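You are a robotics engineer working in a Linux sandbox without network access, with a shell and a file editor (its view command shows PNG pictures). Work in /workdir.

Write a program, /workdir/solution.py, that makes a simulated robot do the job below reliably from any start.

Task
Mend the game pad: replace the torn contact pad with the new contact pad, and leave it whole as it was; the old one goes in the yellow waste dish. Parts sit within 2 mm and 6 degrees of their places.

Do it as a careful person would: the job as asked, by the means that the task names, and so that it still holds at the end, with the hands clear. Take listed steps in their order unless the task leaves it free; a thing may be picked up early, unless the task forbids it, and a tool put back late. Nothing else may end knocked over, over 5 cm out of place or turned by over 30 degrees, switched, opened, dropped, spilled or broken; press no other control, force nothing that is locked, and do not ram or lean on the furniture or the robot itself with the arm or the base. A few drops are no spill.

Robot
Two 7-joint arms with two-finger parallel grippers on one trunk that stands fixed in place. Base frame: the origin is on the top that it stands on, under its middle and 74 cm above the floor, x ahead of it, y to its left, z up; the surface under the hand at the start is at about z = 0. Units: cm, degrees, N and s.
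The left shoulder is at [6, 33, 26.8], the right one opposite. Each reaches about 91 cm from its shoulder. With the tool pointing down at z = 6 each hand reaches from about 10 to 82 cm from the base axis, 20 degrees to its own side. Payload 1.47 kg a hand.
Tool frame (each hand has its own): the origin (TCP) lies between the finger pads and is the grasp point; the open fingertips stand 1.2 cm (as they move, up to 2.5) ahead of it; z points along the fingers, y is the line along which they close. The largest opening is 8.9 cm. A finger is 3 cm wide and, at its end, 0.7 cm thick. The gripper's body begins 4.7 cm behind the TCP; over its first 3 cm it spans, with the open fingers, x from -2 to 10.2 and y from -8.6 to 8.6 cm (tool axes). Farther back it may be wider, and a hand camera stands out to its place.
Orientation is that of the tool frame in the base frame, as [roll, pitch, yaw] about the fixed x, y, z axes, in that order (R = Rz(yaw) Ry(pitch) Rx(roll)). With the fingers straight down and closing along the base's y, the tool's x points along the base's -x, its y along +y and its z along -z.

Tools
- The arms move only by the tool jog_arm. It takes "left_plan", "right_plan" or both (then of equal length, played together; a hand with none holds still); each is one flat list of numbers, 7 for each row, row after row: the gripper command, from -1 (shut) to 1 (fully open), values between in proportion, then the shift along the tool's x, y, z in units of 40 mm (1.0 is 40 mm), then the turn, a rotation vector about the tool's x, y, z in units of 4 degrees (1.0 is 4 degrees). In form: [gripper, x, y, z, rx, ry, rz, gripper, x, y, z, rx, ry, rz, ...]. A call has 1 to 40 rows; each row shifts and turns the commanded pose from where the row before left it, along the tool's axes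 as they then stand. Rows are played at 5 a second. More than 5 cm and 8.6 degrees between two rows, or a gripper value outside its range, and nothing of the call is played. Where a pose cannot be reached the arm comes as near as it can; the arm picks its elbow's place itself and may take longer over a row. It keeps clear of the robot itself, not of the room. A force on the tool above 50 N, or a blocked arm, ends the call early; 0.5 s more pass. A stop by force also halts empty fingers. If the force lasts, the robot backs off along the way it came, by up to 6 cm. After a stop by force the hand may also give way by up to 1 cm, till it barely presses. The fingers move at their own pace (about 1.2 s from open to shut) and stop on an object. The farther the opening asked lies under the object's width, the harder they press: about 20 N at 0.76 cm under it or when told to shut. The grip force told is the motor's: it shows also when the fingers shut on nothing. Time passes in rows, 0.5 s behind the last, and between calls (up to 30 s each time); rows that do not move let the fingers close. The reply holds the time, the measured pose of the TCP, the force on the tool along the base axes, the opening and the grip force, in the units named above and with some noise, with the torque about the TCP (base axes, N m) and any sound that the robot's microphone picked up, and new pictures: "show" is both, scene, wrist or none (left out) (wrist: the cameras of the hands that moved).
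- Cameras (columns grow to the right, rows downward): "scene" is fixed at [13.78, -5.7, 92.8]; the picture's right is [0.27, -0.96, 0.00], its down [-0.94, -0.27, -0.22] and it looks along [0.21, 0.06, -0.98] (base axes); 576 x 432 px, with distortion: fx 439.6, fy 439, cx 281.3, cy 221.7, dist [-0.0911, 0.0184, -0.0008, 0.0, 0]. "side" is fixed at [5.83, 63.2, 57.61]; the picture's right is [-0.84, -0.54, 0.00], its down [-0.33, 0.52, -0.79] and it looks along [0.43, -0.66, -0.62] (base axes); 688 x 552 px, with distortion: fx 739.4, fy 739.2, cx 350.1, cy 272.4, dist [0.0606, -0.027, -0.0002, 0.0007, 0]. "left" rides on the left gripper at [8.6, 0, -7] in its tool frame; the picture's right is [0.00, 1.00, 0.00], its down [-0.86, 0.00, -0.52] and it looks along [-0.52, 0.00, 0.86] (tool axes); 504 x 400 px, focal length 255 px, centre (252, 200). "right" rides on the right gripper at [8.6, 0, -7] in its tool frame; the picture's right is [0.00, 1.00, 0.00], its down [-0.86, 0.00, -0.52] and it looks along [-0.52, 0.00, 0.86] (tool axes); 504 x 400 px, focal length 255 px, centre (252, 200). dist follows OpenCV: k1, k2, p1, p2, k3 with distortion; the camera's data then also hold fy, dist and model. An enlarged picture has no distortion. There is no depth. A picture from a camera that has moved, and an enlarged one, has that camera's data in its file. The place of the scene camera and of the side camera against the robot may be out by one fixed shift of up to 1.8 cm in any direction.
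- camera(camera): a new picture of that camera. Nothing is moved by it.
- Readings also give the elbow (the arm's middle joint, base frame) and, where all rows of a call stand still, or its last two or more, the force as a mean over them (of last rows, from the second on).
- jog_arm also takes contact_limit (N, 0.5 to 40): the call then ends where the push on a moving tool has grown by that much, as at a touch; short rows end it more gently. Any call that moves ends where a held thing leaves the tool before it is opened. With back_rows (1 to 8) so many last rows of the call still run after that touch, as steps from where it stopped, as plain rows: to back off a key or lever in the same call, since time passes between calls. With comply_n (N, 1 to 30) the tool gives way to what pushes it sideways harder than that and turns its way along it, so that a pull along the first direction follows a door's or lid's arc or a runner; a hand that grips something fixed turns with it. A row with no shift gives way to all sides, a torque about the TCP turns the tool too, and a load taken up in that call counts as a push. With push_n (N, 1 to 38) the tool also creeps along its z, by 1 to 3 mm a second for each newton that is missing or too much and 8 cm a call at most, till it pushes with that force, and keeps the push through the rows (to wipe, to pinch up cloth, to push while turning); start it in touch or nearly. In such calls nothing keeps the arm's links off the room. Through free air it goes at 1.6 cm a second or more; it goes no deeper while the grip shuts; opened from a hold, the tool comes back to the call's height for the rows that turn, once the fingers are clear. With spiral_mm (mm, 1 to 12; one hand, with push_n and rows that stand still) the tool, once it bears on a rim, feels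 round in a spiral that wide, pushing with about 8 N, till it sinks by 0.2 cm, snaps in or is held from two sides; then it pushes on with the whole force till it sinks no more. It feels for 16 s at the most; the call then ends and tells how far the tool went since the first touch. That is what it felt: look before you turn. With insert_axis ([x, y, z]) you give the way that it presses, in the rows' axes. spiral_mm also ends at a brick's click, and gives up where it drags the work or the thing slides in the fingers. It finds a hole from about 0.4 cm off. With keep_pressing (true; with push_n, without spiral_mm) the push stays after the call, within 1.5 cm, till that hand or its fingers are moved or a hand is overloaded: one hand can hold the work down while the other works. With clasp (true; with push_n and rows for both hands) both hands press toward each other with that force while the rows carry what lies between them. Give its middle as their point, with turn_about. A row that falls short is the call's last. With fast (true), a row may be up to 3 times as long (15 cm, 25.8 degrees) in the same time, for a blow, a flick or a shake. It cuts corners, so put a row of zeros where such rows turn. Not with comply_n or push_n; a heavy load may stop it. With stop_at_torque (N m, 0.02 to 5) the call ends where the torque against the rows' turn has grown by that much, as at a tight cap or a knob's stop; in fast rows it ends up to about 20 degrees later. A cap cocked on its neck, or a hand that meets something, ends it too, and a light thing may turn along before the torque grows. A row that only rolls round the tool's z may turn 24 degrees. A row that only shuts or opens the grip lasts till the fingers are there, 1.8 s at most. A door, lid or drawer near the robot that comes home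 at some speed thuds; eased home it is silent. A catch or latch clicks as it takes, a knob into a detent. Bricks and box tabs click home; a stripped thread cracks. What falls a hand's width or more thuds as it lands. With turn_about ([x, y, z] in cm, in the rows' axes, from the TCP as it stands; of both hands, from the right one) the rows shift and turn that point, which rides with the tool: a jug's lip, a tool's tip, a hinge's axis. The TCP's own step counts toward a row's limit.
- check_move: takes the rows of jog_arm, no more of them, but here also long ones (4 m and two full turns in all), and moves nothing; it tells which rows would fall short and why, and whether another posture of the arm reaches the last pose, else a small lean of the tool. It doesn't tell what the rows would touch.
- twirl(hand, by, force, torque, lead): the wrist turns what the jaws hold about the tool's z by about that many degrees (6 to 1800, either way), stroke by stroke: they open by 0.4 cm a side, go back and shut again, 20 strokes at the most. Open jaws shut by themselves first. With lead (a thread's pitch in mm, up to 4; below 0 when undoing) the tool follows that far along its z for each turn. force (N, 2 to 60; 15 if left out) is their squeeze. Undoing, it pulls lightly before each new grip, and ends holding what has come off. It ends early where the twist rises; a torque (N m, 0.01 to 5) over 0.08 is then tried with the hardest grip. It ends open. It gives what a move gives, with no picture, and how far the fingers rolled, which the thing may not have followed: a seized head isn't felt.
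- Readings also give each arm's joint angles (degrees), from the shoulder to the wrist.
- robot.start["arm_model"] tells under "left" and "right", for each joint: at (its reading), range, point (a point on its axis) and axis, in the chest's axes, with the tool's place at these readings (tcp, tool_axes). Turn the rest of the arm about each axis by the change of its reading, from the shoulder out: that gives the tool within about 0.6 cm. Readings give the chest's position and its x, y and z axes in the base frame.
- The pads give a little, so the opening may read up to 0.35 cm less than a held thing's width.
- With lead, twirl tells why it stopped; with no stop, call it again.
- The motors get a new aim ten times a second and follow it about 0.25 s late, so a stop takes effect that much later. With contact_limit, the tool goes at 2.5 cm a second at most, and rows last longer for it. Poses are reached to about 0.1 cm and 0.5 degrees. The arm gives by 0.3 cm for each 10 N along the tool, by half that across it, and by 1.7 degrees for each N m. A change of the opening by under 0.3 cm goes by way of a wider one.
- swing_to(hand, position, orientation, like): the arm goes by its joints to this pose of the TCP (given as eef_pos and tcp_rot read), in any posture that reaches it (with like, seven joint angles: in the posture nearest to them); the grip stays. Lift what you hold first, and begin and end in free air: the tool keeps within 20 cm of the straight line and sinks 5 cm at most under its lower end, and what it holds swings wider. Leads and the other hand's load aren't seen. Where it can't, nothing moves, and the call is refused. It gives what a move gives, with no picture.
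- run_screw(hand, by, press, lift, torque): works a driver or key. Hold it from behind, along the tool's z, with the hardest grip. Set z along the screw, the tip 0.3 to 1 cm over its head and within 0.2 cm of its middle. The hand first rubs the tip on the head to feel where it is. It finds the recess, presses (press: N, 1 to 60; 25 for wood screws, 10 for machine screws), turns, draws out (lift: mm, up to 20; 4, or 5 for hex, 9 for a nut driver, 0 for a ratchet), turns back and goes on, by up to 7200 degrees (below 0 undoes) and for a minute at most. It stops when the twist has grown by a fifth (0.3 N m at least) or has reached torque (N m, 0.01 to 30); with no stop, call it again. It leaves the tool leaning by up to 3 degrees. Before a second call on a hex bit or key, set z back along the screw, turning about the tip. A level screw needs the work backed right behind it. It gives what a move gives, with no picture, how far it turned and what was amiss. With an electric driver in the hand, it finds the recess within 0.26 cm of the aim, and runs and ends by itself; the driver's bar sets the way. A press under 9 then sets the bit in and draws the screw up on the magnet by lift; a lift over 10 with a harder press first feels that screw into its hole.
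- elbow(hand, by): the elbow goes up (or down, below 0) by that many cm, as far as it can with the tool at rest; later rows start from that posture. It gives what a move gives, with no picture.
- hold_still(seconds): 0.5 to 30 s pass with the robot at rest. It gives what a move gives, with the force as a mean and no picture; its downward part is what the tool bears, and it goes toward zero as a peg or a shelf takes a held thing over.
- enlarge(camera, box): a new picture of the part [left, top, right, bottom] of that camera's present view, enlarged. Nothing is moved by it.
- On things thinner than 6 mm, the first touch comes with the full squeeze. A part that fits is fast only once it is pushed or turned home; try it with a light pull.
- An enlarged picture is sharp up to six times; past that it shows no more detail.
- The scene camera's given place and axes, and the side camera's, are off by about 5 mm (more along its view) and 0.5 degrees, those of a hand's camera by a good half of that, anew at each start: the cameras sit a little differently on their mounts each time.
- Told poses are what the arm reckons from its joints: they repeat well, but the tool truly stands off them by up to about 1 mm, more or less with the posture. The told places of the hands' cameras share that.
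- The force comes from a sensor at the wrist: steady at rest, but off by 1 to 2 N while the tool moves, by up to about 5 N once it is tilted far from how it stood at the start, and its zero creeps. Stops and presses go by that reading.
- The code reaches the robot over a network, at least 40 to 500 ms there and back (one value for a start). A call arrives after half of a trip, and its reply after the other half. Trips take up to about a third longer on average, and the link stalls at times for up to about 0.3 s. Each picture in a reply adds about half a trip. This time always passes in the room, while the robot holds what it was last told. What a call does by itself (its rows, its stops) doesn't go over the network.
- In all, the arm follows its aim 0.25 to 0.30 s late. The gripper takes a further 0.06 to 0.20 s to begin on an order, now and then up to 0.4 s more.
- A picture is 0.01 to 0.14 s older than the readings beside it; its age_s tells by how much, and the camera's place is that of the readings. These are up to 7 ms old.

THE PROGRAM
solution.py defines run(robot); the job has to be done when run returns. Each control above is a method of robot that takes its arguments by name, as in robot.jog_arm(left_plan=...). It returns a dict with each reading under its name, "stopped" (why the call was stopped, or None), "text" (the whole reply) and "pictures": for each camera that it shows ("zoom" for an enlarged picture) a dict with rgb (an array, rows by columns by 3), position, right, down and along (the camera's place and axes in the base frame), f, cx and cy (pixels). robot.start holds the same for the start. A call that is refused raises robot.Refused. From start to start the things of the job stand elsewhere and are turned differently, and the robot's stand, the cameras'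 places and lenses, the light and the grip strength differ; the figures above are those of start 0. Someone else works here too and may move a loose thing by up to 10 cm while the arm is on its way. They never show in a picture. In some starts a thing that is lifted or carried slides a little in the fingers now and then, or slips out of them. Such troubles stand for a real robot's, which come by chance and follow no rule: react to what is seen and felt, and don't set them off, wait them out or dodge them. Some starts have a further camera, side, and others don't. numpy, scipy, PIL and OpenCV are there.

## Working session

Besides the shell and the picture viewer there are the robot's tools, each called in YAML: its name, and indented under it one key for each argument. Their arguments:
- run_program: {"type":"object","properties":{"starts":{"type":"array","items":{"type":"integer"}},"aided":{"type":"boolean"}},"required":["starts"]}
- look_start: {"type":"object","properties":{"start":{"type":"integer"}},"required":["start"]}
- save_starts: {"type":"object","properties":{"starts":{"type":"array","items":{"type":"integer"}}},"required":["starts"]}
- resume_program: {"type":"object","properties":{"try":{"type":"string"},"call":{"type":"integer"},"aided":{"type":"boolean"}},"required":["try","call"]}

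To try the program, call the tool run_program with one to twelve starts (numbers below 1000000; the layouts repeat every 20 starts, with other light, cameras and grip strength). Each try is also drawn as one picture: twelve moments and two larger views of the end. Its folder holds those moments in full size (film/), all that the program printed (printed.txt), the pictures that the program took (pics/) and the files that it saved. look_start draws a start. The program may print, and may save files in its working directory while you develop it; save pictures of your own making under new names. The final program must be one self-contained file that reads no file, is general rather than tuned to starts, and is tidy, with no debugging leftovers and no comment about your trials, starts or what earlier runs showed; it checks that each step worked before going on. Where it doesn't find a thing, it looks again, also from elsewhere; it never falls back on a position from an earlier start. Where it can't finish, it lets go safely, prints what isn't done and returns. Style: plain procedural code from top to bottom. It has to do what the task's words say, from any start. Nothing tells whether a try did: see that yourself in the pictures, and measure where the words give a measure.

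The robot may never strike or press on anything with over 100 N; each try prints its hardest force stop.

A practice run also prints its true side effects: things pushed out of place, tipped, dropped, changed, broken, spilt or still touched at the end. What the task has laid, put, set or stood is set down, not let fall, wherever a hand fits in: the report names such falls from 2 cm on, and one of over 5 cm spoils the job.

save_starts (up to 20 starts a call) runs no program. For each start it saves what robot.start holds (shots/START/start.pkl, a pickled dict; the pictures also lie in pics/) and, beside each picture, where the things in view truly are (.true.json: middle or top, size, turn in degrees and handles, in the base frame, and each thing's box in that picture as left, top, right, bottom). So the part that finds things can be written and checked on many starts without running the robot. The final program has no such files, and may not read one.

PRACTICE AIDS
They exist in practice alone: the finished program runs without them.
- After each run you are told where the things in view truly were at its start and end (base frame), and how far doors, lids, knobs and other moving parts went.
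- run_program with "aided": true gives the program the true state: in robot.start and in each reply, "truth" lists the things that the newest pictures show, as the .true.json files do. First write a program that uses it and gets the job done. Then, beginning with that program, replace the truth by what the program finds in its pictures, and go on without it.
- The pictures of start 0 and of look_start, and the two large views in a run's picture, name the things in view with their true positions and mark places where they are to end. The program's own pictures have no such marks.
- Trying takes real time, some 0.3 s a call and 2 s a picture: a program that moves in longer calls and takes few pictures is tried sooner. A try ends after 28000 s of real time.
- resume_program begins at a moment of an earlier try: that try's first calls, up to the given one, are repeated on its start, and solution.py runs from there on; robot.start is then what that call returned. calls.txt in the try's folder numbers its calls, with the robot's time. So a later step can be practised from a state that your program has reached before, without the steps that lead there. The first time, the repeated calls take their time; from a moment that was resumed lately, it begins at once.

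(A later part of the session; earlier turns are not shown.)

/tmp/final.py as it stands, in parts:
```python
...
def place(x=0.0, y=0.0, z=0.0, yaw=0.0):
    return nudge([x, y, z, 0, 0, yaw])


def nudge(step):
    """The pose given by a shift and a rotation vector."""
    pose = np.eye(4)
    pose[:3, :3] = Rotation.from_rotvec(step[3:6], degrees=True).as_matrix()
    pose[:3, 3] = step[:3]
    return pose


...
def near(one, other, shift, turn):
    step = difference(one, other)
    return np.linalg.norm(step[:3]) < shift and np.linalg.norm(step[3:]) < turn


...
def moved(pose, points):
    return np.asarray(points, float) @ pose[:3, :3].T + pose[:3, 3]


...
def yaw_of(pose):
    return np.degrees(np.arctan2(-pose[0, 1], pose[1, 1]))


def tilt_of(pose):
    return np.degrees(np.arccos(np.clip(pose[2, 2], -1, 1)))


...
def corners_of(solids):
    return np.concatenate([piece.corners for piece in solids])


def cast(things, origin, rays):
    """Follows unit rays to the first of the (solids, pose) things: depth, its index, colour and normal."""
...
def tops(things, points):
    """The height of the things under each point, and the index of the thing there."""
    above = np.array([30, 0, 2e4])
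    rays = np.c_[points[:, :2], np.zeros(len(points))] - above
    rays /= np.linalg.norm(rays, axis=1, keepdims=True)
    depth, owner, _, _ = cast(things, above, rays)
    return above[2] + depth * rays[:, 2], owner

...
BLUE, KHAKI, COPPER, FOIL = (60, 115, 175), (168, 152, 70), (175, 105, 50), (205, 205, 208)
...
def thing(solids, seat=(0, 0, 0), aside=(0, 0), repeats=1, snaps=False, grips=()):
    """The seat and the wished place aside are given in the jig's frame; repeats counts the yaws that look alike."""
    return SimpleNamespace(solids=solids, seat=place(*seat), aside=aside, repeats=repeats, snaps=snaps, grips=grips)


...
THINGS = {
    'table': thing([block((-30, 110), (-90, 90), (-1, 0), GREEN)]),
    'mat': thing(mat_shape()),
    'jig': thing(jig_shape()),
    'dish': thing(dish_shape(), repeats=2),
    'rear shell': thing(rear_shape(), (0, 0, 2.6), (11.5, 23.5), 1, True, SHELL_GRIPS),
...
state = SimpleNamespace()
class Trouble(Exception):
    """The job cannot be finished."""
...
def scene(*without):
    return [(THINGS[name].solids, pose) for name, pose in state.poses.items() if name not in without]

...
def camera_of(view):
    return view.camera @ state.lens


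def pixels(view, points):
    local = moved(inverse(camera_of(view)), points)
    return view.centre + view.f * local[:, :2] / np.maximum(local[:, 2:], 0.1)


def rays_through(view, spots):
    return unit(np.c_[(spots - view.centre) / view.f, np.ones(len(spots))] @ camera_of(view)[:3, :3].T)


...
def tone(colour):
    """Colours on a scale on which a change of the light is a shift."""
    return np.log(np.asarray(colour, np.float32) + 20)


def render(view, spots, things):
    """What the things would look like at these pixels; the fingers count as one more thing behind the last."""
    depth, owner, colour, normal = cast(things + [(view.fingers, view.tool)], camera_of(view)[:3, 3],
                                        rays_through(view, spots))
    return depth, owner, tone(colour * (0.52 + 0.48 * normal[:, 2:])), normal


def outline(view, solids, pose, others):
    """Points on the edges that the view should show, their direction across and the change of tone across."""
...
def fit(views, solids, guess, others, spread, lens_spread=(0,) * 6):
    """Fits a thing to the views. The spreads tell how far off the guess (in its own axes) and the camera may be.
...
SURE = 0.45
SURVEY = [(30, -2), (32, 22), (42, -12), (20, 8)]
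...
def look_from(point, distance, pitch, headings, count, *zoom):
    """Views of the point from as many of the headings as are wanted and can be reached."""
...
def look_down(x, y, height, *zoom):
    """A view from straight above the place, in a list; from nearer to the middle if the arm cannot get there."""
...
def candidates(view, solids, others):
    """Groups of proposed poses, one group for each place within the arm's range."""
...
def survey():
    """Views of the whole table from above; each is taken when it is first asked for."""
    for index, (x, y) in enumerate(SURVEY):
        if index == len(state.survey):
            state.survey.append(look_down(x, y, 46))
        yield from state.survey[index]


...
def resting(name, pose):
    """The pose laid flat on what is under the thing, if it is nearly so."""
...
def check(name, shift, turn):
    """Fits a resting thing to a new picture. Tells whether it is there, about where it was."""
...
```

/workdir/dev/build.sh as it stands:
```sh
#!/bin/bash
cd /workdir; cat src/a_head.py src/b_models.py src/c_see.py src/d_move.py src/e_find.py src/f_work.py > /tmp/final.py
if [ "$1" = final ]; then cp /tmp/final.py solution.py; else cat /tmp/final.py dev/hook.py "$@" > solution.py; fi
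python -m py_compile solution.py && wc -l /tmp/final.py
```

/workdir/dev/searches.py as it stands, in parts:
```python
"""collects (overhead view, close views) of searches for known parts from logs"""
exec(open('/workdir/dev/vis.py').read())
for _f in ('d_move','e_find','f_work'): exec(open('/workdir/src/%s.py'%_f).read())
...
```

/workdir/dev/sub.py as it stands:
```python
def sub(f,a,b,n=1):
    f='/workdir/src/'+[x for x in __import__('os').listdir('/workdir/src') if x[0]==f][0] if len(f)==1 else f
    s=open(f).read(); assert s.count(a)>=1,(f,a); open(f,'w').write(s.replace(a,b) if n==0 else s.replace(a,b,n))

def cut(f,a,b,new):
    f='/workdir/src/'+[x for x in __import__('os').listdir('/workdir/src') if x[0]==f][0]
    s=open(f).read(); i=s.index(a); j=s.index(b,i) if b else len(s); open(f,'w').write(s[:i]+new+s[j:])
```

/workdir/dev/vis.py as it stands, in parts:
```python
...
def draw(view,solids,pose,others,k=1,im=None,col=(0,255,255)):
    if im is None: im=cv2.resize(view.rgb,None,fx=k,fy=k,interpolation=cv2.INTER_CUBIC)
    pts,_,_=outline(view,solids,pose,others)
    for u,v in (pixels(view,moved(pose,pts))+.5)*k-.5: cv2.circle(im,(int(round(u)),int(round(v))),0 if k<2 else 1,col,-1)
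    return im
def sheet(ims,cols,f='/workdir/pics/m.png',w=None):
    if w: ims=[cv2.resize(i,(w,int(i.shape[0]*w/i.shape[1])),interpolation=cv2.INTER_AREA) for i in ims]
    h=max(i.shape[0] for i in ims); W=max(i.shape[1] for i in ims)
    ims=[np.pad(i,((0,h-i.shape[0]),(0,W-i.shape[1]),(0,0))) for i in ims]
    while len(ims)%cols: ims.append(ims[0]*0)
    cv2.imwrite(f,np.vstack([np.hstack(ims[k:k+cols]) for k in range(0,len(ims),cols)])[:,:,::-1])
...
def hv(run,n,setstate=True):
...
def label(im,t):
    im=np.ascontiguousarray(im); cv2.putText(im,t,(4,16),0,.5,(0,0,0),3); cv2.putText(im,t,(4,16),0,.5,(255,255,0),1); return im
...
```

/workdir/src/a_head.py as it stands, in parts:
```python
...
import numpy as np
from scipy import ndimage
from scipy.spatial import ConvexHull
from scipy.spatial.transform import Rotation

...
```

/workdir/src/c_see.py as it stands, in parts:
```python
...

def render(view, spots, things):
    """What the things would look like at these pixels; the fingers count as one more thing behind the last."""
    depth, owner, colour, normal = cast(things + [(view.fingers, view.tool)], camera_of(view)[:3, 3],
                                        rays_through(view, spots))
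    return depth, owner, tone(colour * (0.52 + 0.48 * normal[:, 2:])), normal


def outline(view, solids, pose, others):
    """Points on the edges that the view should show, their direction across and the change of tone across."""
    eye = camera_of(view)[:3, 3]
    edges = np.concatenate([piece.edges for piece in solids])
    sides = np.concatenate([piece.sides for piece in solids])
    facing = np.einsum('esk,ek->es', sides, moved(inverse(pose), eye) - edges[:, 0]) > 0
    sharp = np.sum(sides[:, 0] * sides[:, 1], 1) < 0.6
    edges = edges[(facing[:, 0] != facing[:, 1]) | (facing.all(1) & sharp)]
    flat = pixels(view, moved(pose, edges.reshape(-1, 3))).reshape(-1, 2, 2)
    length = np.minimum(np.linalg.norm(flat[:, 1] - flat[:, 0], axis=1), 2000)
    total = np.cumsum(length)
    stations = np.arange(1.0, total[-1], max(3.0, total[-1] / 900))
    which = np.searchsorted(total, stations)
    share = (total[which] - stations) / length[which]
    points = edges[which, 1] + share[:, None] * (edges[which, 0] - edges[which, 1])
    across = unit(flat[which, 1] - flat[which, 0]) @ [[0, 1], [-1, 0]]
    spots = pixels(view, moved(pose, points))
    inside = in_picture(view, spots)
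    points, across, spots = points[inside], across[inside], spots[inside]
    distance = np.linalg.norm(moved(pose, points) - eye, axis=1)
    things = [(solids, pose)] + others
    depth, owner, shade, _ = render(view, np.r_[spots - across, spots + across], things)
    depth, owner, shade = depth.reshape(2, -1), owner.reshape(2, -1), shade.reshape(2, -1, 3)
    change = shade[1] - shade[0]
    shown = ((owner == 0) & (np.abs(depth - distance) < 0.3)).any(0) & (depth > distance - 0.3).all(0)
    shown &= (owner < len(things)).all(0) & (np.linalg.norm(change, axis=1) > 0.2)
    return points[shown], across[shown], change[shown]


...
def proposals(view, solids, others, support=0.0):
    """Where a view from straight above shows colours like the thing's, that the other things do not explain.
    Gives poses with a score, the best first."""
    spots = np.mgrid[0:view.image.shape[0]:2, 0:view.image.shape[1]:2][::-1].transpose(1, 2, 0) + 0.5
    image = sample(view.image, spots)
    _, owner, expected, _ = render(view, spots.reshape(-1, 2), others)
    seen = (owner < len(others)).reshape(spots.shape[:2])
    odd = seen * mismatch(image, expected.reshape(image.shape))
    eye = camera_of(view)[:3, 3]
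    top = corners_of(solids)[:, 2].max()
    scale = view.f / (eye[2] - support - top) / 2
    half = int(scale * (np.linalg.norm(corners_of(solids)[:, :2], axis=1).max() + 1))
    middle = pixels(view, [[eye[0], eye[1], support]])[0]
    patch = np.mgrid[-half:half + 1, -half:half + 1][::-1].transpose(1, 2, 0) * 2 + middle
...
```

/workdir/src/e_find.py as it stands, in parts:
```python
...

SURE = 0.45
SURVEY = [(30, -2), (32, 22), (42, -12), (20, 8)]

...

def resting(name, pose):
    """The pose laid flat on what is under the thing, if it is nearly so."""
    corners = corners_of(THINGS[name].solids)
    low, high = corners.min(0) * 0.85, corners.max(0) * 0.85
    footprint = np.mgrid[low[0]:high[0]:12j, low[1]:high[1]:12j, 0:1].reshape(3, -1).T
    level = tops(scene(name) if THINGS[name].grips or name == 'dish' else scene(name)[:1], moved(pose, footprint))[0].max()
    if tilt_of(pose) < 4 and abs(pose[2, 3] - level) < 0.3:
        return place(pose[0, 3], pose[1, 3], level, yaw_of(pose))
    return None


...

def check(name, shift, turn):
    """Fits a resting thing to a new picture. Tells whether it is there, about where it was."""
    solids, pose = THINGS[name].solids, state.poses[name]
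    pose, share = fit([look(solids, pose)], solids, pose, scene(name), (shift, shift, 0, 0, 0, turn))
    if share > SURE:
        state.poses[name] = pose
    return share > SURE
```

```bash
cd /workdir && cat > /tmp/ed.py <<'EOF'
exec(open('/workdir/dev/sub.py').read())
cut('c', "def render(", "def outline(", '''def render(view, spots, things):
    """What the things would look like at these pixels; the fingers count as one more thing behind the last.
    Steep faces are shaded, except those of foil, which mirrors its surroundings."""
    depth, owner, colour, normal = cast(things + [(view.fingers, view.tool)], camera_of(view)[:3, 3],
                                        rays_through(view, spots))
    light = np.where((colour == FOIL).all(1), 1, 0.52 + 0.48 * normal[:, 2])
    return depth, owner, tone(colour * light[:, None])


''')
sub('c', "depth, owner, shade, _ = render(", "depth, owner, shade = render(")
sub('c', "_, owner, expected, _ = render(", "_, owner, expected = render(")
EOF
python /tmp/ed.py; cat > /tmp/t.py <<'EOF'
exec(open('/workdir/dev/vis.py').read())
ims=[]
for r in ('026_start6','026_start31','026_start28'):
    L=open('runs/%s/log.txt'%r).read()
    i=L.index('bring cell aside'); ns=re.findall(r'fit v(\d+) cell',L[i:])[:3]
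    for n in ns:
        v=hv(r,int(n)); nm,g,p,sp,nv=v.fits[0]
        p,s=fit([v],THINGS[nm].solids,g,scene(nm),sp)
        im=draw(v,THINGS[nm].solids,p,scene(nm),k=2)
        c=pixels(v,moved(p,[[0,0,.4]]))[0]*2; x,y=int(c[0]),int(c[1])
        im=np.pad(im,((300,300),(300,300),(0,0)))[y+300-230:y+300+230,x+300-280:x+300+280]
        ims.append(label(im,'%s %s %.2f'%(r,n,s)))
sheet(ims,3,w=420)
EOF
python /tmp/t.py
```

```text
(no output)
```

View /workdir/pics/m.png

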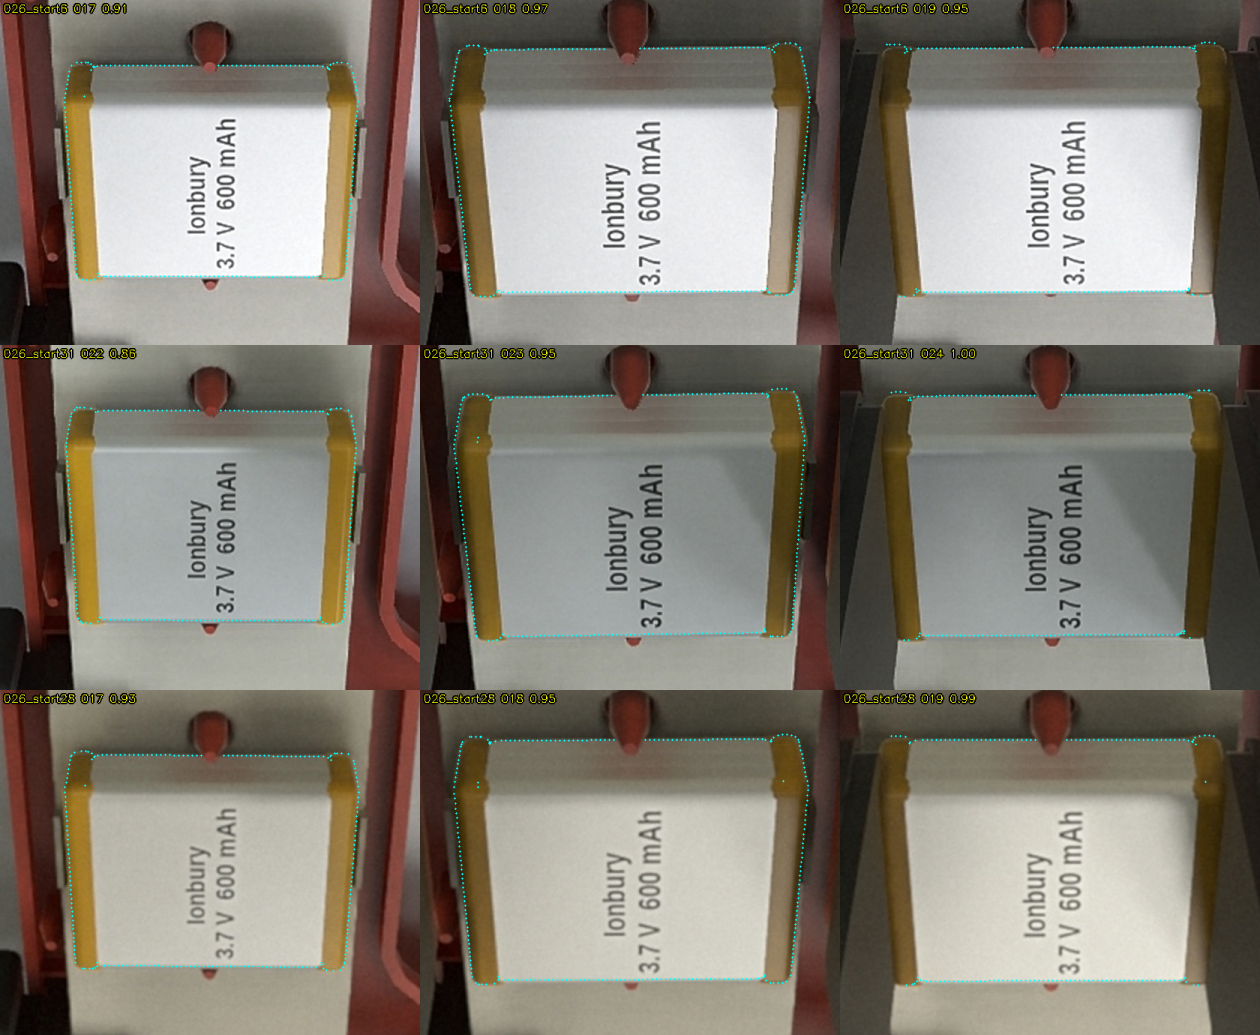

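```bash
cd /workdir && cat > /tmp/ed.py <<'EOF'
exec(open('/workdir/dev/sub.py').read())
sub('a', "from scipy import ndimage\n", "from scipy import ndimage\nfrom scipy.optimize import linprog\n")
cut('e', "def resting(", "def check(", '''def settled(name, pose):
    """The pose in which the thing would come to rest at that place: flat, or leaning on what is under it."""
    corners = corners_of(THINGS[name].solids)
    low, high = corners.min(0) * 0.85, corners.max(0) * 0.85
    under = np.mgrid[low[0]:high[0]:15j, low[1]:high[1]:15j, 1:2].reshape(3, -1).T
    flat = place(pose[0, 3], pose[1, 3], 0, yaw_of(pose))
    heights = tops(scene(name)[:1 if name == 'mat' else None], moved(flat, under))[0]
    rise_x, rise_y, level = linprog([0, 0, 1], -under, -heights, bounds=(None, None)).x
    return flat @ nudge([0, 0, level, np.degrees(np.arctan(rise_y)), -np.degrees(np.arctan(rise_x)), 0])


def examine(name, guesses, view):
    """Takes a close look at a place where the view shows something like the thing. Gives a pose and its share."""
    solids, others = THINGS[name].solids, scene(name)
    corners = corners_of(solids)
    views = look_from(moved(guesses[0], corners.mean(0)), 14.5 + 0.8 * np.linalg.norm(corners, axis=1).max(), 0,
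                      (90, 180, 135, 20, 45, 225), 2, solids, guesses[0], 2.5)
    if not views:
        return guesses[0], 0.0
    views.append(view)
    spread = (0.6, 0.6, 0, 0, 0, 7)
    if name in state.poses:
        spread = (0.6, 0.6, 0.4, 7, 7, 7)
        leaning = [settled(name, guess) for guess in guesses]
        guesses = guesses + [pose for pose, guess in zip(leaning, guesses) if not near(pose, guess, 0.3, 4)]
    pose, _ = max((fit(views, solids, guess, others, spread) for guess in guesses), key=lambda result: result[1])
    pose, share = fit(views, solids, pose, others, spread)
    flat = settled(name, pose)
    if tilt_of(flat) < 0.5 and near(flat, pose, 0.3, 7):
        flat, flat_share = fit(views, solids, flat, others, (0.15, 0.15, 0, 0, 0, 2))
        pose = flat if flat_share > share - 0.07 else pose
    return pose, share


def search(name):
    """Looks for a thing from above, first round its last place, and examines what could be it."""
    solids, last, views = THINGS[name].solids, state.poses.get(name), survey()
    if last is not None:
        stations = [(*last[:2, 3], 28, solids, last, 11)] + [(x, y, 40) for x, y in SURVEY]
        views = (view for station in stations for view in look_down(*station))
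    for view in views:
        groups, best = candidates(view, solids, scene(name)), (None, 0.0)
        if last is not None:
            pose, share = fit([view], solids, settled(name, last), scene(name), (0.6, 0.6, 0, 0, 0, 7))
            if share > SURE:
                groups.append([pose])
        for guesses in groups:
            best = max(best, examine(name, guesses[:8], view), key=lambda result: result[1])
            if best[1] > CERTAIN:
                break
        if best[1] > SURE:
            turns = [best[0] @ place(yaw=yaw) for yaw in range(0, 360, 360 // THINGS[name].repeats)]
            state.poses[name] = best[0] if last is None else max(turns, key=lambda turn: turn[:3, 0] @ last[:3, 0])
            return
    raise Trouble(f'the {name} was not found')


''')
sub('e', "SURE = 0.45\n", "SURE, CERTAIN = 0.45, 0.6\n")
EOF
python /tmp/ed.py; grep -A42 "bring frame seat" runs/026_start26/log.txt | cut -c1-150;  grep -A32 "bring frame seat" runs/026_start12/log.txt | cut -c1-150 | tail -22
```

```text
bring frame seat t=294 j3=-106
  fit v071 frame share 0.88 (23.63 6.07 -0.00 y0.0 t0.0) [0.04 -0.01 0.00 | 0.0 0.0 0.0]  
  pick frame True t=296 j3=-56
    move t=301 touch 4 ok off 0.01 -0.08 0.04 F [0.2, 0.3, 0.7] o 4.95  
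    fit v072 frame share 0.90 (23.59 6.08 -0.00 y0.0 t0.0) [-0.04 0.01 0.00 | 0.0 0.0 -0.0]  
    fit v073 frame share 0.94 (23.59 6.08 -0.00 y0.1 t0.2) [-0.07 -0.07 0.00 | 0.0 0.0 -0.1]  
    -> True o=3.60 g=28 F=[0.3, 0.4, 0.8] tool (23.64 5.99 2.55 y90.2 t0.1)
  carry (36.96 6.07 3.06 y-0.1 t0.0) t=303 j3=-70
    kept_in_hand t=306 j3=-110
      fit v074 frame share 0.94 (36.95 6.19 4.63 y-0.1 t0.1) [-0.00 0.02 0.00 | -0.0 0.0 0.0]  
      fit v074 frame share 0.94 (36.95 6.21 4.63 y-0.1 t0.2) [-0.00 0.03 0.00 | 0.0 0.0 0.1]  
      -> True
    -> True
  insert t=307 j3=-110
    move t=310 touch 3 STOP off -0.03 -0.06 0.51 F [-0.3, -1.1, -0.1] o 3.6 HEARD: SNAP 
    move t=313 touch None ok off 0.02 0.02 0.05 F [0.1, 0.0, 0.6] o 4.22 HEARD: POP 
    -> False
  fit v075 frame share 0.98 (37.01 6.11 3.06 y-0.1 t0.0) [0.05 0.03 0.00 | 0.0 0.0 0.0]  
  pick frame True t=315 j3=-103
    move t=319 touch 4 ok off 0.01 0.00 0.03 F [0.2, 0.3, 0.6] o 4.22  
    fit v076 frame share 0.93 (36.98 6.11 3.06 y-0.1 t0.0) [-0.02 0.00 0.00 | 0.0 0.0 -0.0]  
    fit v077 frame share 0.94 (36.98 6.17 3.06 y-0.1 t0.6) [-0.07 0.01 0.00 | -0.0 0.0 -0.1]  
    -> True o=3.60 g=22 F=[-0.3, -0.4, 0.6] tool (37.00 6.11 5.58 y90.0 t0.4)
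  carry (36.96 6.07 3.06 y-0.1 t0.0) t=320 j3=-115
    kept_in_hand t=322 j3=-110
      fit v078 frame share 0.92 (37.02 6.07 4.70 y-0.1 t0.1) [-0.00 -0.00 0.00 | 0.0 0.0 0.0]  
      fit v078 frame share 0.92 (37.02 6.03 4.75 y-0.1 t0.3) [-0.00 -0.04 0.05 | -0.3 0.2 0.1]  
      -> True
    -> True
  insert t=323 j3=-110
    move t=326 touch 3 STOP off -0.01 -0.01 0.56 F [0.1, 0.4, 1.2] o 3.6  
    move t=328 touch 8 STOP off -0.03 -0.01 0.63 F [-0.5, -0.1, 0.7] o 3.6 HEARD: SNAP 
    -> True
  fit v079 frame share 0.98 (36.95 6.08 3.06 y-0.1 t0.0) [-0.01 0.01 0.00 | 0.0 0.0 0.0]  
bring right motor seat t=333 j3=-103
  fit v080 right motor share 1.00 (49.00 -4.01 -0.00 y0.3 t0.0) [0.06 -0.03 0.00 | 0.0 0.0 -0.2]  
  pick right motor True t=336 j3=-117
    move t=341 touch 4 ok off 0.01 -0.00 -0.01 F [0.0, 0.3, 0.5] o 2.97  
    fit v081 right motor share 0.99 (49.05 -3.99 -0.00 y0.4 t0.0) [0.04 0.01 0.00 | 0.0 0.0 0.1]  
    fit v082 right motor share 1.00 (49.07 -3.95 0.00 y0.2 t0.1) [-0.00 0.06 0.00 | -0.0 -0.0 0.1]  
    -> True o=1.58 g=23 F=[0.1, 0.5, 0.6] tool (49.02 -3.99 2.98 y0.2 t0.1)
  carry (33.07 0.78 2.20 y-0.6 t0.0) t=343 j3=-122
    kept_in_hand t=346 j3=-99
      -> True
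    -> True
  insert t=421 j3=-3
    move t=423 touch 3 STOP off 0.04 -0.04 1.29 F [-0.2, -0.1, -0.2] o 3.61  
    move t=427 touch 3 STOP off 0.07 0.01 1.52 F [0.1, 0.0, 0.4] o 3.61  
    move t=432 touch 3 STOP off 0.05 -0.09 0.50 F [1.4, -0.4, 0.0] o 3.61 HEARD: SNAP 
    -> True
  fit v082 frame share 0.97 (27.01 5.89 3.06 y-0.3 t0.0) [-0.00 -0.01 0.00 | 0.0 0.0 -0.3]  
bring right motor seat t=438 j3=-2
  fit v083 right motor share 0.98 (38.97 -4.10 -0.00 y0.6 t0.0) [-0.03 -0.00 0.00 | 0.0 0.0 -0.1]  
  pick right motor True t=442 j3=2
    move t=449 touch 4 ok off 0.03 -0.01 0.03 F [0.1, 0.1, 0.0] o 3.04  
    fit v084 right motor share 0.99 (39.00 -4.09 -0.00 y0.6 t0.0) [0.03 0.01 0.00 | 0.0 0.0 0.1]  
    fit v085 right motor share 0.98 (39.04 -4.05 -0.03 y0.8 t0.5) [0.09 0.06 0.00 | -0.0 -0.0 0.0]  
    -> True o=1.61 g=22 F=[0.1, 0.0, -0.2] tool (38.99 -4.09 3.00 y0.7 t0.3)
  carry (23.06 0.67 2.20 y-0.4 t0.0) t=451 j3=-1
    kept_in_hand t=455 j3=8
      fit v086 right motor share 0.93 (23.05 0.76 4.56 y-0.3 t0.2) [-0.00 -0.00 0.00 | 0.0 -0.0 -0.0]  
      fit v086 right motor share 0.92 (23.09 0.76 4.55 y-0.2 t1.5) [0.04 -0.00 -0.01 | -0.0 -1.4 0.1]  
      -> True
    -> True
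  insert t=456 j3=8
```

```bash
cd /workdir && cat > /tmp/cfg.py <<'EOF'
_SEED = 3; CHANCE = {'*': 0.3, 'board': 1.0}
EOF
dev/build.sh dev/inject.py /tmp/cfg.py
```

```text
1145 /tmp/final.py
```

run_program:
  starts: [0,1,2,3,4,5,7,8]
  aided: true

```text
start 0: the program ran to its end; ended at 342 s after 237 calls; force stops 0; side effects: none; picture: runs/027_start0/film.png
truly, at the start (base frame, cm): new contact pad middle [50.4, -9.7, 0.3], turned -86.0 degrees; game pad front shell middle [35.2, 6.0, 2.9], turned -90.0 degrees; shoulder key middle [39.1, 9.8, 3.1], turned -90.0 degrees; shoulder key middle [39.1, 2.2, 3.1], turned -90.0 degrees; game pad rear shell middle [35.2, 6.0, 3.7], turned -90.0 degrees; yellow waste dish top [30.5, -11.3, 0.4], turned 22.0 degrees; waste dish middle [30.5, -11.3, 1.2], turned 22.0 degrees; game pad leaflet middle [63.6, 6.0, 13.3], turned -90.0 degrees; parts mat middle [37.2, 29.5, 0.6], turned -90.0 degrees
truly, at the end (base frame, cm): new contact pad middle [50.4, -9.7, 0.3], turned -86.0 degrees; arrow key rubber middle [37.0, 1.6, 2.5], turned -89.0 degrees; game pad board middle [37.0, 6.0, 3.1], turned -88.0 degrees; game pad front shell middle [35.2, 6.0, 2.9], turned -90.0 degrees; inner frame middle [34.8, 5.9, 3.2], turned -90.0 degrees; rumble motor middle [49.8, 15.9, 0.8], turned -91.0 degrees; rumble motor middle [49.8, -3.6, 0.8], turned -90.0 degrees; shoulder key middle [44.5, 12.4, 0.9], turned -90.0 degrees; shoulder key middle [44.5, -1.0, 0.9], turned -90.0 degrees; pouch cell middle [48.1, 5.7, 0.4], turned -90.0 degrees; game pad rear shell middle [46.7, 29.5, 1.5], turned -90.0 degrees; torn contact pad middle [37.0, 10.4, 2.5], turned -90.0 degrees; yellow waste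 dish top [30.5, -11.3, 0.4], turned 22.0 degrees; waste dish middle [30.5, -11.3, 1.2], turned 22.0 degrees; game pad leaflet middle [63.6, 6.0, 13.3], turned -90.0 degrees; parts mat middle [37.2, 29.5, 0.6], turned -90.0 degrees
rear shell: injected drop; trying again
frame: injected drop; trying again
frame: the fingers do not hold it; trying again
Stopped: the frame lies where the fingers cannot grip it. Not done: open the game pad; put the torn pad in the dish; fit the new pad and close the game pad

start 1: the program ran to its end; ended at 240 s after 238 calls; force stops 0; side effects: none; picture: runs/027_start1/film.png
truly, at the start (base frame, cm): new contact pad middle [38.7, -6.0, 0.3], turned 156.0 degrees; game pad front shell middle [25.2, 6.0, 2.9], turned -90.0 degrees; shoulder key middle [29.1, 9.8, 3.1], turned -90.0 degrees; shoulder key middle [29.1, 2.2, 3.1], turned -90.0 degrees; game pad rear shell middle [25.2, 6.0, 3.7], turned -90.0 degrees; yellow waste dish top [22.9, -12.7, 0.4], turned -26.0 degrees; game pad leaflet middle [53.6, 6.0, 13.3], turned -90.0 degrees; parts mat middle [27.2, 29.5, 0.6], turned -90.0 degrees; waste dish middle [22.9, -12.7, 1.2], turned -26.0 degrees
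truly, at the end (base frame, cm): new contact pad middle [38.7, -6.0, 0.3], turned 156.0 degrees; game pad board middle [27.0, 6.0, 3.1], turned -90.0 degrees; game pad front shell middle [25.2, 6.0, 2.9], turned -90.0 degrees; inner frame middle [12.1, -17.3, 0.3], turned -89.0 degrees; rumble motor middle [39.7, 16.0, 0.8], turned -90.0 degrees; rumble motor middle [35.3, -2.4, 0.8], turned -90.0 degrees; shoulder key middle [34.5, 12.5, 0.9], turned -90.0 degrees; shoulder key middle [39.5, -0.5, 0.9], turned -91.0 degrees; pouch cell middle [38.0, 5.6, 0.4], turned -90.0 degrees; game pad rear shell middle [36.6, 29.5, 1.5], turned -90.0 degrees; torn contact pad middle [27.0, 10.4, 2.5], turned -90.0 degrees; yellow waste dish top [22.9, -12.7, 0.4], turned -26.0 degrees; waste dish middle [22.9, -12.7, 1.2], turned -26.0 degrees
frame: injected drop; trying again
frame: the hand did not get there; trying again
frame: the hand did not get there; trying again
frame: the hand did not get there; trying again
frame: the hand did not get there; trying again
frame: the hand did not get there; trying again
frame: the hand did not get there; trying again
frame: the hand did not get there; trying again
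frame: the hand did not get there; trying again
frame: the hand did not get there; trying again
Stopped: the frame could not be brought to its place. Not done: open the game pad; put the torn pad in the dish; fit the new pad and close the game pad

start 2: the program ran to its end; ended at 770 s after 571 calls; force stops 0; side effects: none; picture: runs/027_start2/film.png
truly, at the start (base frame, cm): new contact pad middle [38.5, 0.3, 0.3], turned 86.0 degrees; game pad front shell middle [25.2, 6.0, 2.9], turned -90.0 degrees; shoulder key middle [29.1, 9.8, 3.1], turned -90.0 degrees; shoulder key middle [29.1, 2.2, 3.1], turned -90.0 degrees; game pad rear shell middle [25.2, 6.0, 3.7], turned -90.0 degrees; yellow waste dish top [23.0, -10.9, 0.4], turned -161.0 degrees; game pad leaflet middle [53.6, 6.0, 13.3], turned -90.0 degrees; waste dish middle [23.0, -10.9, 1.2], turned -161.0 degrees; parts mat middle [27.2, 29.5, 0.6], turned -90.0 degrees
truly, at the end (base frame, cm): new contact pad middle [26.9, 10.4, 2.5], turned 90.0 degrees; arrow key rubber middle [27.0, 1.6, 2.5], turned -90.0 degrees; game pad board middle [27.0, 6.0, 3.1], turned -90.0 degrees; game pad front shell middle [25.2, 6.0, 2.9], turned -90.0 degrees; rumble motor middle [23.8, 11.3, 3.0], turned -90.0 degrees; rumble motor middle [23.8, 0.7, 3.0], turned -91.0 degrees; shoulder key middle [29.1, 9.8, 3.1], turned -90.0 degrees; shoulder key middle [29.1, 2.2, 3.1], turned -90.0 degrees; pouch cell middle [27.0, 6.0, 4.0], turned -89.0 degrees; game pad rear shell middle [25.2, 6.0, 3.7], turned -90.0 degrees; torn contact pad middle [23.1, -11.0, 0.7], turned -160.0 degrees; yellow waste dish top [23.0, -10.9, 0.4], turned -161.0 degrees; waste dish middle [23.0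, -10.9, 1.2], turned -161.0 degrees; game pad leaflet middle [53.6, 6.0, 13.3], turned -90.0 degrees; parts mat middle [27.2, 29.5, 0.6], turned -90.0 degrees
rear shell: injected drop; trying again
frame: injected drop; trying again
board: injected drop; trying again
torn pad: injected drop; trying again
board: injected drop; trying again
The new contact pad is in, the game pad is closed and the torn pad lies in the dish.

start 3: the program ran to its end; ended at 573 s after 539 calls; force stops 0; side effects: none; picture: runs/027_start3/film.png
truly, at the start (base frame, cm): new contact pad middle [16.3, -5.3, 0.3], turned -12.0 degrees; game pad front shell middle [35.1, 11.0, 2.9], turned -90.0 degrees; shoulder key middle [39.1, 14.8, 3.1], turned -90.0 degrees; shoulder key middle [39.1, 7.2, 3.1], turned -90.0 degrees; game pad rear shell middle [35.1, 11.0, 3.7], turned -90.0 degrees; yellow waste dish top [31.4, -6.4, 0.4], turned -170.0 degrees; waste dish middle [31.4, -6.4, 1.2], turned -170.0 degrees; parts mat middle [37.2, 34.5, 0.6], turned -90.0 degrees; game pad leaflet middle [63.6, 11.0, 13.3], turned -90.0 degrees
truly, at the end (base frame, cm): new contact pad middle [37.0, 15.4, 2.5], turned 0.0 degrees; arrow key rubber middle [37.0, 6.6, 2.5], turned -90.0 degrees; game pad board middle [37.0, 11.0, 3.1], turned -90.0 degrees; game pad front shell middle [35.1, 11.0, 2.9], turned -90.0 degrees; inner frame middle [37.0, 11.0, 3.4], turned -90.0 degrees; rumble motor middle [33.8, 16.3, 3.0], turned -90.0 degrees; rumble motor middle [33.8, 5.7, 3.0], turned -90.0 degrees; shoulder key middle [39.1, 14.8, 3.1], turned -90.0 degrees; shoulder key middle [39.1, 7.2, 3.1], turned -90.0 degrees; pouch cell middle [37.0, 11.0,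 4.1], turned -90.0 degrees; game pad rear shell middle [46.8, 34.4, 1.5], turned -90.0 degrees; torn contact pad middle [31.5, -6.5, 0.7], turned -81.0 degrees; yellow waste dish top [31.4, -6.4, 0.4], turned -170.0 degrees; waste dish middle [31.4, -6.4, 1.2], turned -170.0 degrees; game pad leaflet middle [63.6, 11.0, 13.3], turned -90.0 degrees; parts mat middle [37.2, 34.5, 0.6], turned -90.0 degrees
rear shell: injected drop; trying again
frame: injected drop; trying again
board: injected drop; trying again
torn pad: injected drop; trying again
board: injected drop; trying again
Stopped: there is no place to lay the cell. Not done: fit the new pad and close the game pad

start 4: the program ran to its end; ended at 682 s after 588 calls; force stops 0; side effects: none; picture: runs/027_start4/film.png
truly, at the start (base frame, cm): new contact pad middle [38.5, -4.4, 0.3], turned -9.0 degrees; game pad front shell middle [25.1, 11.0, 2.9], turned -90.0 degrees; shoulder key middle [29.1, 14.8, 3.1], turned -90.0 degrees; shoulder key middle [29.1, 7.2, 3.1], turned -90.0 degrees; game pad rear shell middle [25.1, 11.0, 3.7], turned -90.0 degrees; yellow waste dish top [23.0, -6.1, 0.4], turned -2.0 degrees; game pad leaflet middle [53.6, 11.0, 13.3], turned -90.0 degrees; parts mat middle [27.2, 34.5, 0.6], turned -90.0 degrees; waste dish middle [23.0, -6.1, 1.2], turned -2.0 degrees
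truly, at the end (base frame, cm): new contact pad middle [26.9, 15.4, 2.5], turned 0.0 degrees; arrow key rubber middle [27.0, 6.6, 2.5], turned -90.0 degrees; game pad board middle [27.0, 11.0, 3.1], turned -91.0 degrees; game pad front shell middle [25.1, 11.0, 2.9], turned -90.0 degrees; rumble motor middle [23.8, 16.3, 3.0], turned -90.0 degrees; rumble motor middle [23.8, 5.7, 3.0], turned -91.0 degrees; shoulder key middle [29.1, 14.8, 3.1], turned -90.0 degrees; shoulder key middle [29.1, 7.2, 3.1], turned -90.0 degrees; pouch cell middle [27.0, 11.0, 4.0], turned -90.0 degrees; game pad rear shell middle [25.1, 11.0, 3.7], turned -90.0 degrees; torn contact pad middle [23.1, -6.2, 0.7], turned -92.0 degrees; yellow waste dish top [23.0, -6.1, 0.4], turned -2.0 degrees; waste dish middle [23.0, -6.1, 1.2], turned -2.0 degrees; game pad leaflet middle [53.6, 11.0, 13.3], turned -90.0 degrees; parts mat middle [27.2, 34.5, 0.6], turned -90.0 degrees
rear shell: injected drop; trying again
right key: it is not between the fingers; trying again
frame: injected drop; trying again
board: injected drop; trying again
torn pad: injected drop; trying again
board: injected drop; trying again
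The new contact pad is in, the game pad is closed and the torn pad lies in the dish.

start 5: the program ran to its end; ended at 712 s after 641 calls; force stops 0; side effects: none; picture: runs/027_start5/film.png
truly, at the start (base frame, cm): new contact pad middle [34.4, -3.0, 0.3], turned 31.0 degrees; game pad front shell middle [25.1, 11.0, 2.9], turned -90.0 degrees; shoulder key middle [29.1, 14.8, 3.1], turned -90.0 degrees; shoulder key middle [29.1, 7.2, 3.1], turned -90.0 degrees; game pad rear shell middle [25.1, 11.0, 3.7], turned -90.0 degrees; yellow waste dish top [27.8, -13.9, 0.4], turned 139.0 degrees; game pad leaflet middle [53.6, 11.0, 13.3], turned -90.0 degrees; waste dish middle [27.8, -13.9, 1.2], turned 139.0 degrees; parts mat middle [27.2, 34.5, 0.6], turned -90.0 degrees
truly, at the end (base frame, cm): new contact pad middle [26.9, 15.4, 2.5], turned 90.0 degrees; game pad board middle [27.0, 11.0, 3.1], turned -90.0 degrees; game pad front shell middle [25.1, 11.0, 2.9], turned -90.0 degrees; inner frame middle [27.0, 11.0, 3.4], turned -90.0 degrees; rumble motor middle [23.8, 16.3, 3.0], turned -90.0 degrees; shoulder key middle [29.1, 14.8, 3.1], turned -90.0 degrees; shoulder key middle [29.1, 7.2, 3.1], turned -90.0 degrees; pouch cell middle [27.0, 11.0, 4.0], turned -90.0 degrees; game pad rear shell middle [25.1, 11.0, 3.7], turned -90.0 degrees; torn contact pad middle [27.9, -13.9, 0.7], turned -131.0 degrees; yellow waste dish top [27.8, -13.9, 0.4], turned 139.0 degrees; game pad leaflet middle [53.6, 11.0, 13.3], turned -90.0 degrees; parts mat middle [27.2, 34.5, 0.6], turned -90.0 degrees; waste dish middle [27.8, -13.9, 1.2], turned 139.0 degrees
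rear shell: injected drop; trying again
frame: injected drop; trying again
board: injected drop; trying again
board: injected drop; trying again
right motor: injected drop; trying again
left motor: injected drop; trying again
rear shell: injected drop; trying again
The new contact pad is in, the game pad is closed and the torn pad lies in the dish.

start 7: the program ran to its end; ended at 331 s after 297 calls; force stops 0; side effects: none; picture: runs/027_start7/film.png
truly, at the start (base frame, cm): new contact pad middle [44.5, -16.1, 0.3], turned 135.0 degrees; game pad front shell middle [30.2, 1.0, 2.9], turned -90.0 degrees; shoulder key middle [34.1, 4.8, 3.1], turned -90.0 degrees; shoulder key middle [34.2, -2.8, 3.1], turned -90.0 degrees; game pad rear shell middle [30.2, 1.0, 3.7], turned -90.0 degrees; yellow waste dish top [26.7, -15.8, 0.4], turned -149.0 degrees; waste dish middle [26.7, -15.8, 1.2], turned -149.0 degrees; game pad leaflet middle [58.6, 1.0, 13.3], turned -90.0 degrees; parts mat middle [32.2, 24.5, 0.6], turned -90.0 degrees
truly, at the end (base frame, cm): new contact pad middle [44.5, -16.1, 0.3], turned 135.0 degrees; arrow key rubber middle [32.0, -3.4, 2.5], turned -90.0 degrees; game pad board middle [33.5, 24.5, 1.4], turned -90.0 degrees; game pad front shell middle [30.2, 1.0, 2.9], turned -90.0 degrees; inner frame middle [18.6, 1.0, 0.3], turned -90.0 degrees; rumble motor middle [44.8, 10.9, 0.8], turned -90.0 degrees; rumble motor middle [44.8, -9.0, 0.8], turned -90.0 degrees; shoulder key middle [39.5, 7.5, 0.9], turned -90.0 degrees; shoulder key middle [39.6, -6.1, 0.9], turned -90.0 degrees; pouch cell middle [43.1, 0.7, 0.4], turned -90.0 degrees; game pad rear shell middle [41.8, 24.5, 1.5], turned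 -91.0 degrees; torn contact pad middle [27.5, -11.9, 1.5], turned -149.0 degrees; yellow waste dish top [26.7, -15.8, 0.4], turned -149.0 degrees; waste dish middle [26.7, -15.8, 1.2], turned -149.0 degrees; game pad leaflet middle [58.6, 1.0, 13.3], turned -90.0 degrees; parts mat middle [32.2, 24.5, 0.6], turned -90.0 degrees
frame: injected drop; trying again
board: injected drop; trying again
torn pad: injected drop; trying again
Stopped: the torn pad lies where the fingers cannot grip it. Not done: put the torn pad in the dish; fit the new pad and close the game pad

start 8: the program ran to its end; ended at 616 s after 491 calls; force stops 0; side effects: none; picture: runs/027_start8/film.png
truly, at the start (base frame, cm): new contact pad middle [34.5, -4.9, 0.3], turned 127.0 degrees; game pad front shell middle [30.1, 11.0, 2.9], turned -90.0 degrees; shoulder key middle [34.1, 14.8, 3.1], turned -90.0 degrees; shoulder key middle [34.1, 7.2, 3.1], turned -90.0 degrees; game pad rear shell middle [30.1, 11.0, 3.7], turned -90.0 degrees; yellow waste dish top [26.7, -18.0, 0.4], turned -90.0 degrees; game pad leaflet middle [58.6, 11.0, 13.3], turned -90.0 degrees; parts mat middle [32.2, 34.5, 0.6], turned -90.0 degrees; waste dish middle [26.7, -18.0, 1.2], turned -90.0 degrees
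truly, at the end (base frame, cm): new contact pad middle [33.1, 2.5, 2.3], turned -140.0 degrees; arrow key rubber middle [32.0, 15.4, 2.5], turned -91.0 degrees; game pad board middle [32.0, 11.0, 3.1], turned -90.0 degrees; game pad front shell middle [30.1, 11.0, 2.9], turned -90.0 degrees; inner frame middle [32.0, 11.0, 3.4], turned -90.0 degrees; rumble motor middle [38.3, 23.4, 0.8], turned -176.0 degrees; rumble motor middle [28.8, 5.7, 3.0], turned -91.0 degrees; shoulder key middle [39.5, 17.5, 0.9], turned -90.0 degrees; shoulder key middle [39.6, 4.0, 0.9], turned -90.0 degrees; pouch cell middle [43.0, 10.8, 0.4], turned -90.0 degrees; game pad rear shell middle [41.6, 34.7, 1.5], turned -91.0 degrees; torn contact pad middle [26.8, -18.1, 0.7], turned -89.0 degrees; yellow waste dish top [26.7, -18.0, 0.4], turned -90.0 degrees; parts mat middle [32.2, 34.5, 0.6], turned -90.0 degrees; game pad leaflet middle [59.3, 11.3, 13.3], turned -89.0 degrees
frame: injected drop; trying again
board: injected drop; trying again
new pad: injected drop; trying again
board: injected drop; trying again
left motor: injected drop; trying again
Stopped: the left motor lies where the fingers cannot grip it. Not done: fit the new pad and close the game pad
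```

```bash
cd /workdir && python dev/sum.py 027 | cut -c1-900; grep -A30 "INJECT drop new pad" runs/027_start8/log.txt | cut -c1-130 | grep -v LOW
```

```text
027_start0 FAILED | rear shell: injected drop; trying again | SEARCH rear shell t=81 j3=-34 | slid rear shell aside v020 | SEARCH rear shell t=124 j3=-52 | slid cell aside v027 | SEARCH cell t=163 j3=-20 | frame: injected drop; trying again | SEARCH frame t=295 j3=-17 | frame: the fingers do not hold it; trying again | SEARCH frame t=324 j3=-15 | Stopped: the frame lies where the fingers cannot grip it. Not done: open the game pad; put the torn pad in the dis | END t=342 cpu=27
027_start1 FAILED | slid cell aside v020 | SEARCH cell t=90 j3=-14 | frame: injected drop; trying again | SEARCH frame t=191 j3=-4 | frame: the hand did not get there; trying again | SEARCH frame t=222 j3=10 | frame: the hand did not get there; trying again | SEARCH frame t=225 j3=10 | frame: the hand did not get there; trying again | SEARCH frame t=227 j3=10 | frame: the hand did not get there; trying again | SEARCH frame t=229 j3=10 | frame: the hand did not get there; trying again | SEARCH frame t=231 j3=10 | frame: the hand did not get there; trying again | SEARCH frame t=233 j3=10 | frame: the hand did not get there; trying again | SEARCH frame t=234 j3=10 | frame: the hand did not get there; trying again | SEARCH frame t=236 j3=10 | frame: the hand did not get there; trying again | Stopped: the frame could not be brought to its place. Not done: open the game pad; put the torn pad i
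027_start2 OK | rear shell: injected drop; trying again | SEARCH rear shell t=81 j3=-18 | frame: injected drop; trying again | SEARCH frame t=260 j3=4 | board: injected drop; trying again | SEARCH board t=318 j3=-22 | torn pad: injected drop; trying again | SEARCH torn pad t=411 j3=-36 | board: injected drop; trying again | SEARCH board t=503 j3=-50 | right key: .42 .41 .43 .02S  | low v132 cell share 0.49  | END t=770 cpu=40
027_start3 FAILED | rear shell: injected drop; trying again | SEARCH rear shell t=66 j3=-13 | slid cell aside v025 | SEARCH cell t=116 j3=-7 | frame: injected drop; trying again | SEARCH frame t=216 j3=-3 | board: injected drop; trying again | SEARCH board t=263 j3=-37 | torn pad: injected drop; trying again | SEARCH torn pad t=332 j3=-61 | board: injected drop; trying again | SEARCH board t=405 j3=-82 | low v099 board share 0.49  | slid cell seat v133 | Stopped: there is no place to lay the cell. Not done: fit the new pad and close the game pad | END t=573 cpu=38
027_start4 OK | rear shell: injected drop; trying again | SEARCH rear shell t=74 j3=17 | slid cell aside v025 | SEARCH cell t=127 j3=25 | low v034 right key share 0.49  | low v035 right key share 0.41  | right key: it is not between the fingers; trying again | SEARCH right key t=169 j3=12 | frame: injected drop; trying again | SEARCH frame t=263 j3=29 | board: injected drop; trying again | SEARCH board t=312 j3=-3 | torn pad: injected drop; trying again | SEARCH torn pad t=393 j3=11 | board: injected drop; trying again | SEARCH board t=471 j3=-26 | END t=682 cpu=43
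027_start5 OK | rear shell: injected drop; trying again | SEARCH rear shell t=72 j3=-52 | slid cell aside v025 | SEARCH cell t=122 j3=-22 | frame: injected drop; trying again | SEARCH frame t=228 j3=-20 | board: injected drop; trying again | SEARCH board t=272 j3=-35 | board: injected drop; trying again | SEARCH board t=378 j3=-41 | right motor: injected drop; trying again | SEARCH right motor t=465 j3=-42 | left motor: injected drop; trying again | SEARCH left motor t=519 j3=-19 | right key: .40 .42 .14 +.06S  | rear shell: injected drop; trying again | SEARCH rear shell t=670 j3=-42 | rear shell: .85 .85 -.01S  | END t=712 cpu=36
027_start7 FAILED | slid cell aside v020 | SEARCH cell t=91 j3=-23 | frame: injected drop; trying again | SEARCH frame t=193 j3=-18 | board: injected drop; trying again | SEARCH board t=239 j3=-29 | torn pad: injected drop; trying again | SEARCH torn pad t=311 j3=-49 | Stopped: the torn pad lies where the fingers cannot grip it. Not done: put the torn pad in the dish; fit the new p | END t=331 cpu=33
027_start8 FAILED | slid cell aside v020 | SEARCH cell t=106 j3=-44 | frame: injected drop; trying again | SEARCH frame t=229 j3=-108 | board: injected drop; trying again | SEARCH board t=284 j3=-104 | new pad: injected drop; trying again | SEARCH new pad t=382 j3=-95 | board: injected drop; trying again | SEARCH board t=447 j3=-119 | frame: .07 +.06 -.03S  | left motor: injected drop; trying again | SEARCH left motor t=559 j3=-124 | Stopped: the left motor lies where the fingers cannot grip it. Not done: fit the new pad and close the game pad | END t=616 cpu=34
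    INJECT drop new pad 0.50 (32.94 6.76 4.53 y-22.7 t0.1) []
  PRINT new pad: injected drop; trying again
  search new pad t=382 j3=-95
    fit v076 new pad share 0.59 (31.91 6.61 2.80 y-3.7 t0.0) [-0.90 -0.54 0.00 | 0.0 0.0 19.0]  
    fit v078 new pad share 0.56 (32.92 2.63 2.06 y40.9 t49.6) [0.18 0.37 0.05 | 13.8 -2.4 -8.3]  
    fit v078 new pad share 0.56 (32.92 2.63 2.06 y131.1 t49.6) [0.37 -0.18 0.05 | -2.4 -13.8 -8.3]  
    fit v078 new pad share 0.56 (32.92 2.63 2.06 y-139.1 t49.6) [-0.18 -0.37 0.05 | -13.8 2.4 -8.3]  
    fit v078 new pad share 0.56 (32.92 2.63 2.05 y-48.9 t49.5) [-0.37 0.18 0.05 | 2.5 13.7 -8.2]  
    fit v078 new pad share 0.57 (32.92 2.63 2.06 y40.7 t49.6) [-0.03 0.19 -0.05 | 12.2 4.9 19.6]  
    fit v078 new pad share 0.56 (32.92 2.63 2.06 y131.0 t49.6) [0.19 0.03 -0.05 | 4.9 -12.3 19.6]  
    fit v078 new pad share 0.56 (32.92 2.63 2.06 y-139.3 t49.6) [0.03 -0.19 -0.05 | -12.2 -4.8 19.7]  
    fit v078 new pad share 0.56 (32.92 2.63 2.06 y-49.0 t49.4) [-0.18 -0.03 -0.05 | -4.8 12.1 19.6]  
    fit v078 new pad share 0.57 (32.92 2.63 2.06 y40.8 t49.7) [-0.00 0.00 0.00 | 0.1 0.0 0.1]  
    fit v080 new pad share 0.62 (31.91 6.62 2.21 y-0.1 t1.1) [0.00 0.01 -0.59 | 0.6 0.9 3.6]  
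    fit v080 new pad share 0.69 (31.92 6.61 2.21 y0.0 t0.6) [0.00 -0.01 -0.00 | -0.5 -0.3 0.1]  
  pick new pad True t=404 j3=-99
    move t=413 touch 4 ok off -0.00 -0.02 0.04 F [-0.3, 0.3, 1.4] o 3.17  
    fit v081 new pad share 0.88 (31.91 6.60 2.21 y0.2 t0.6) [-0.01 -0.01 0.00 | 0.0 -0.0 0.1]  
    fit v082 new pad share 0.93 (31.95 6.63 2.19 y0.3 t0.5) [0.01 0.07 0.00 | 0.0 -0.0 0.1]  
    -> True o=2.79 g=27 F=[1.4, 0.3, 2.5] tool (31.98 6.57 4.99 y90.2 t0.4)
  carry (31.91 15.42 2.20 y-0.2 t0.0) t=416 j3=-85
    kept_in_hand t=418 j3=-104
      fit v083 new pad share 0.73 (31.90 15.42 4.42 y-0.4 t0.0) [0.00 0.01 0.00 | -0.0 -0.0 0.0]  
```

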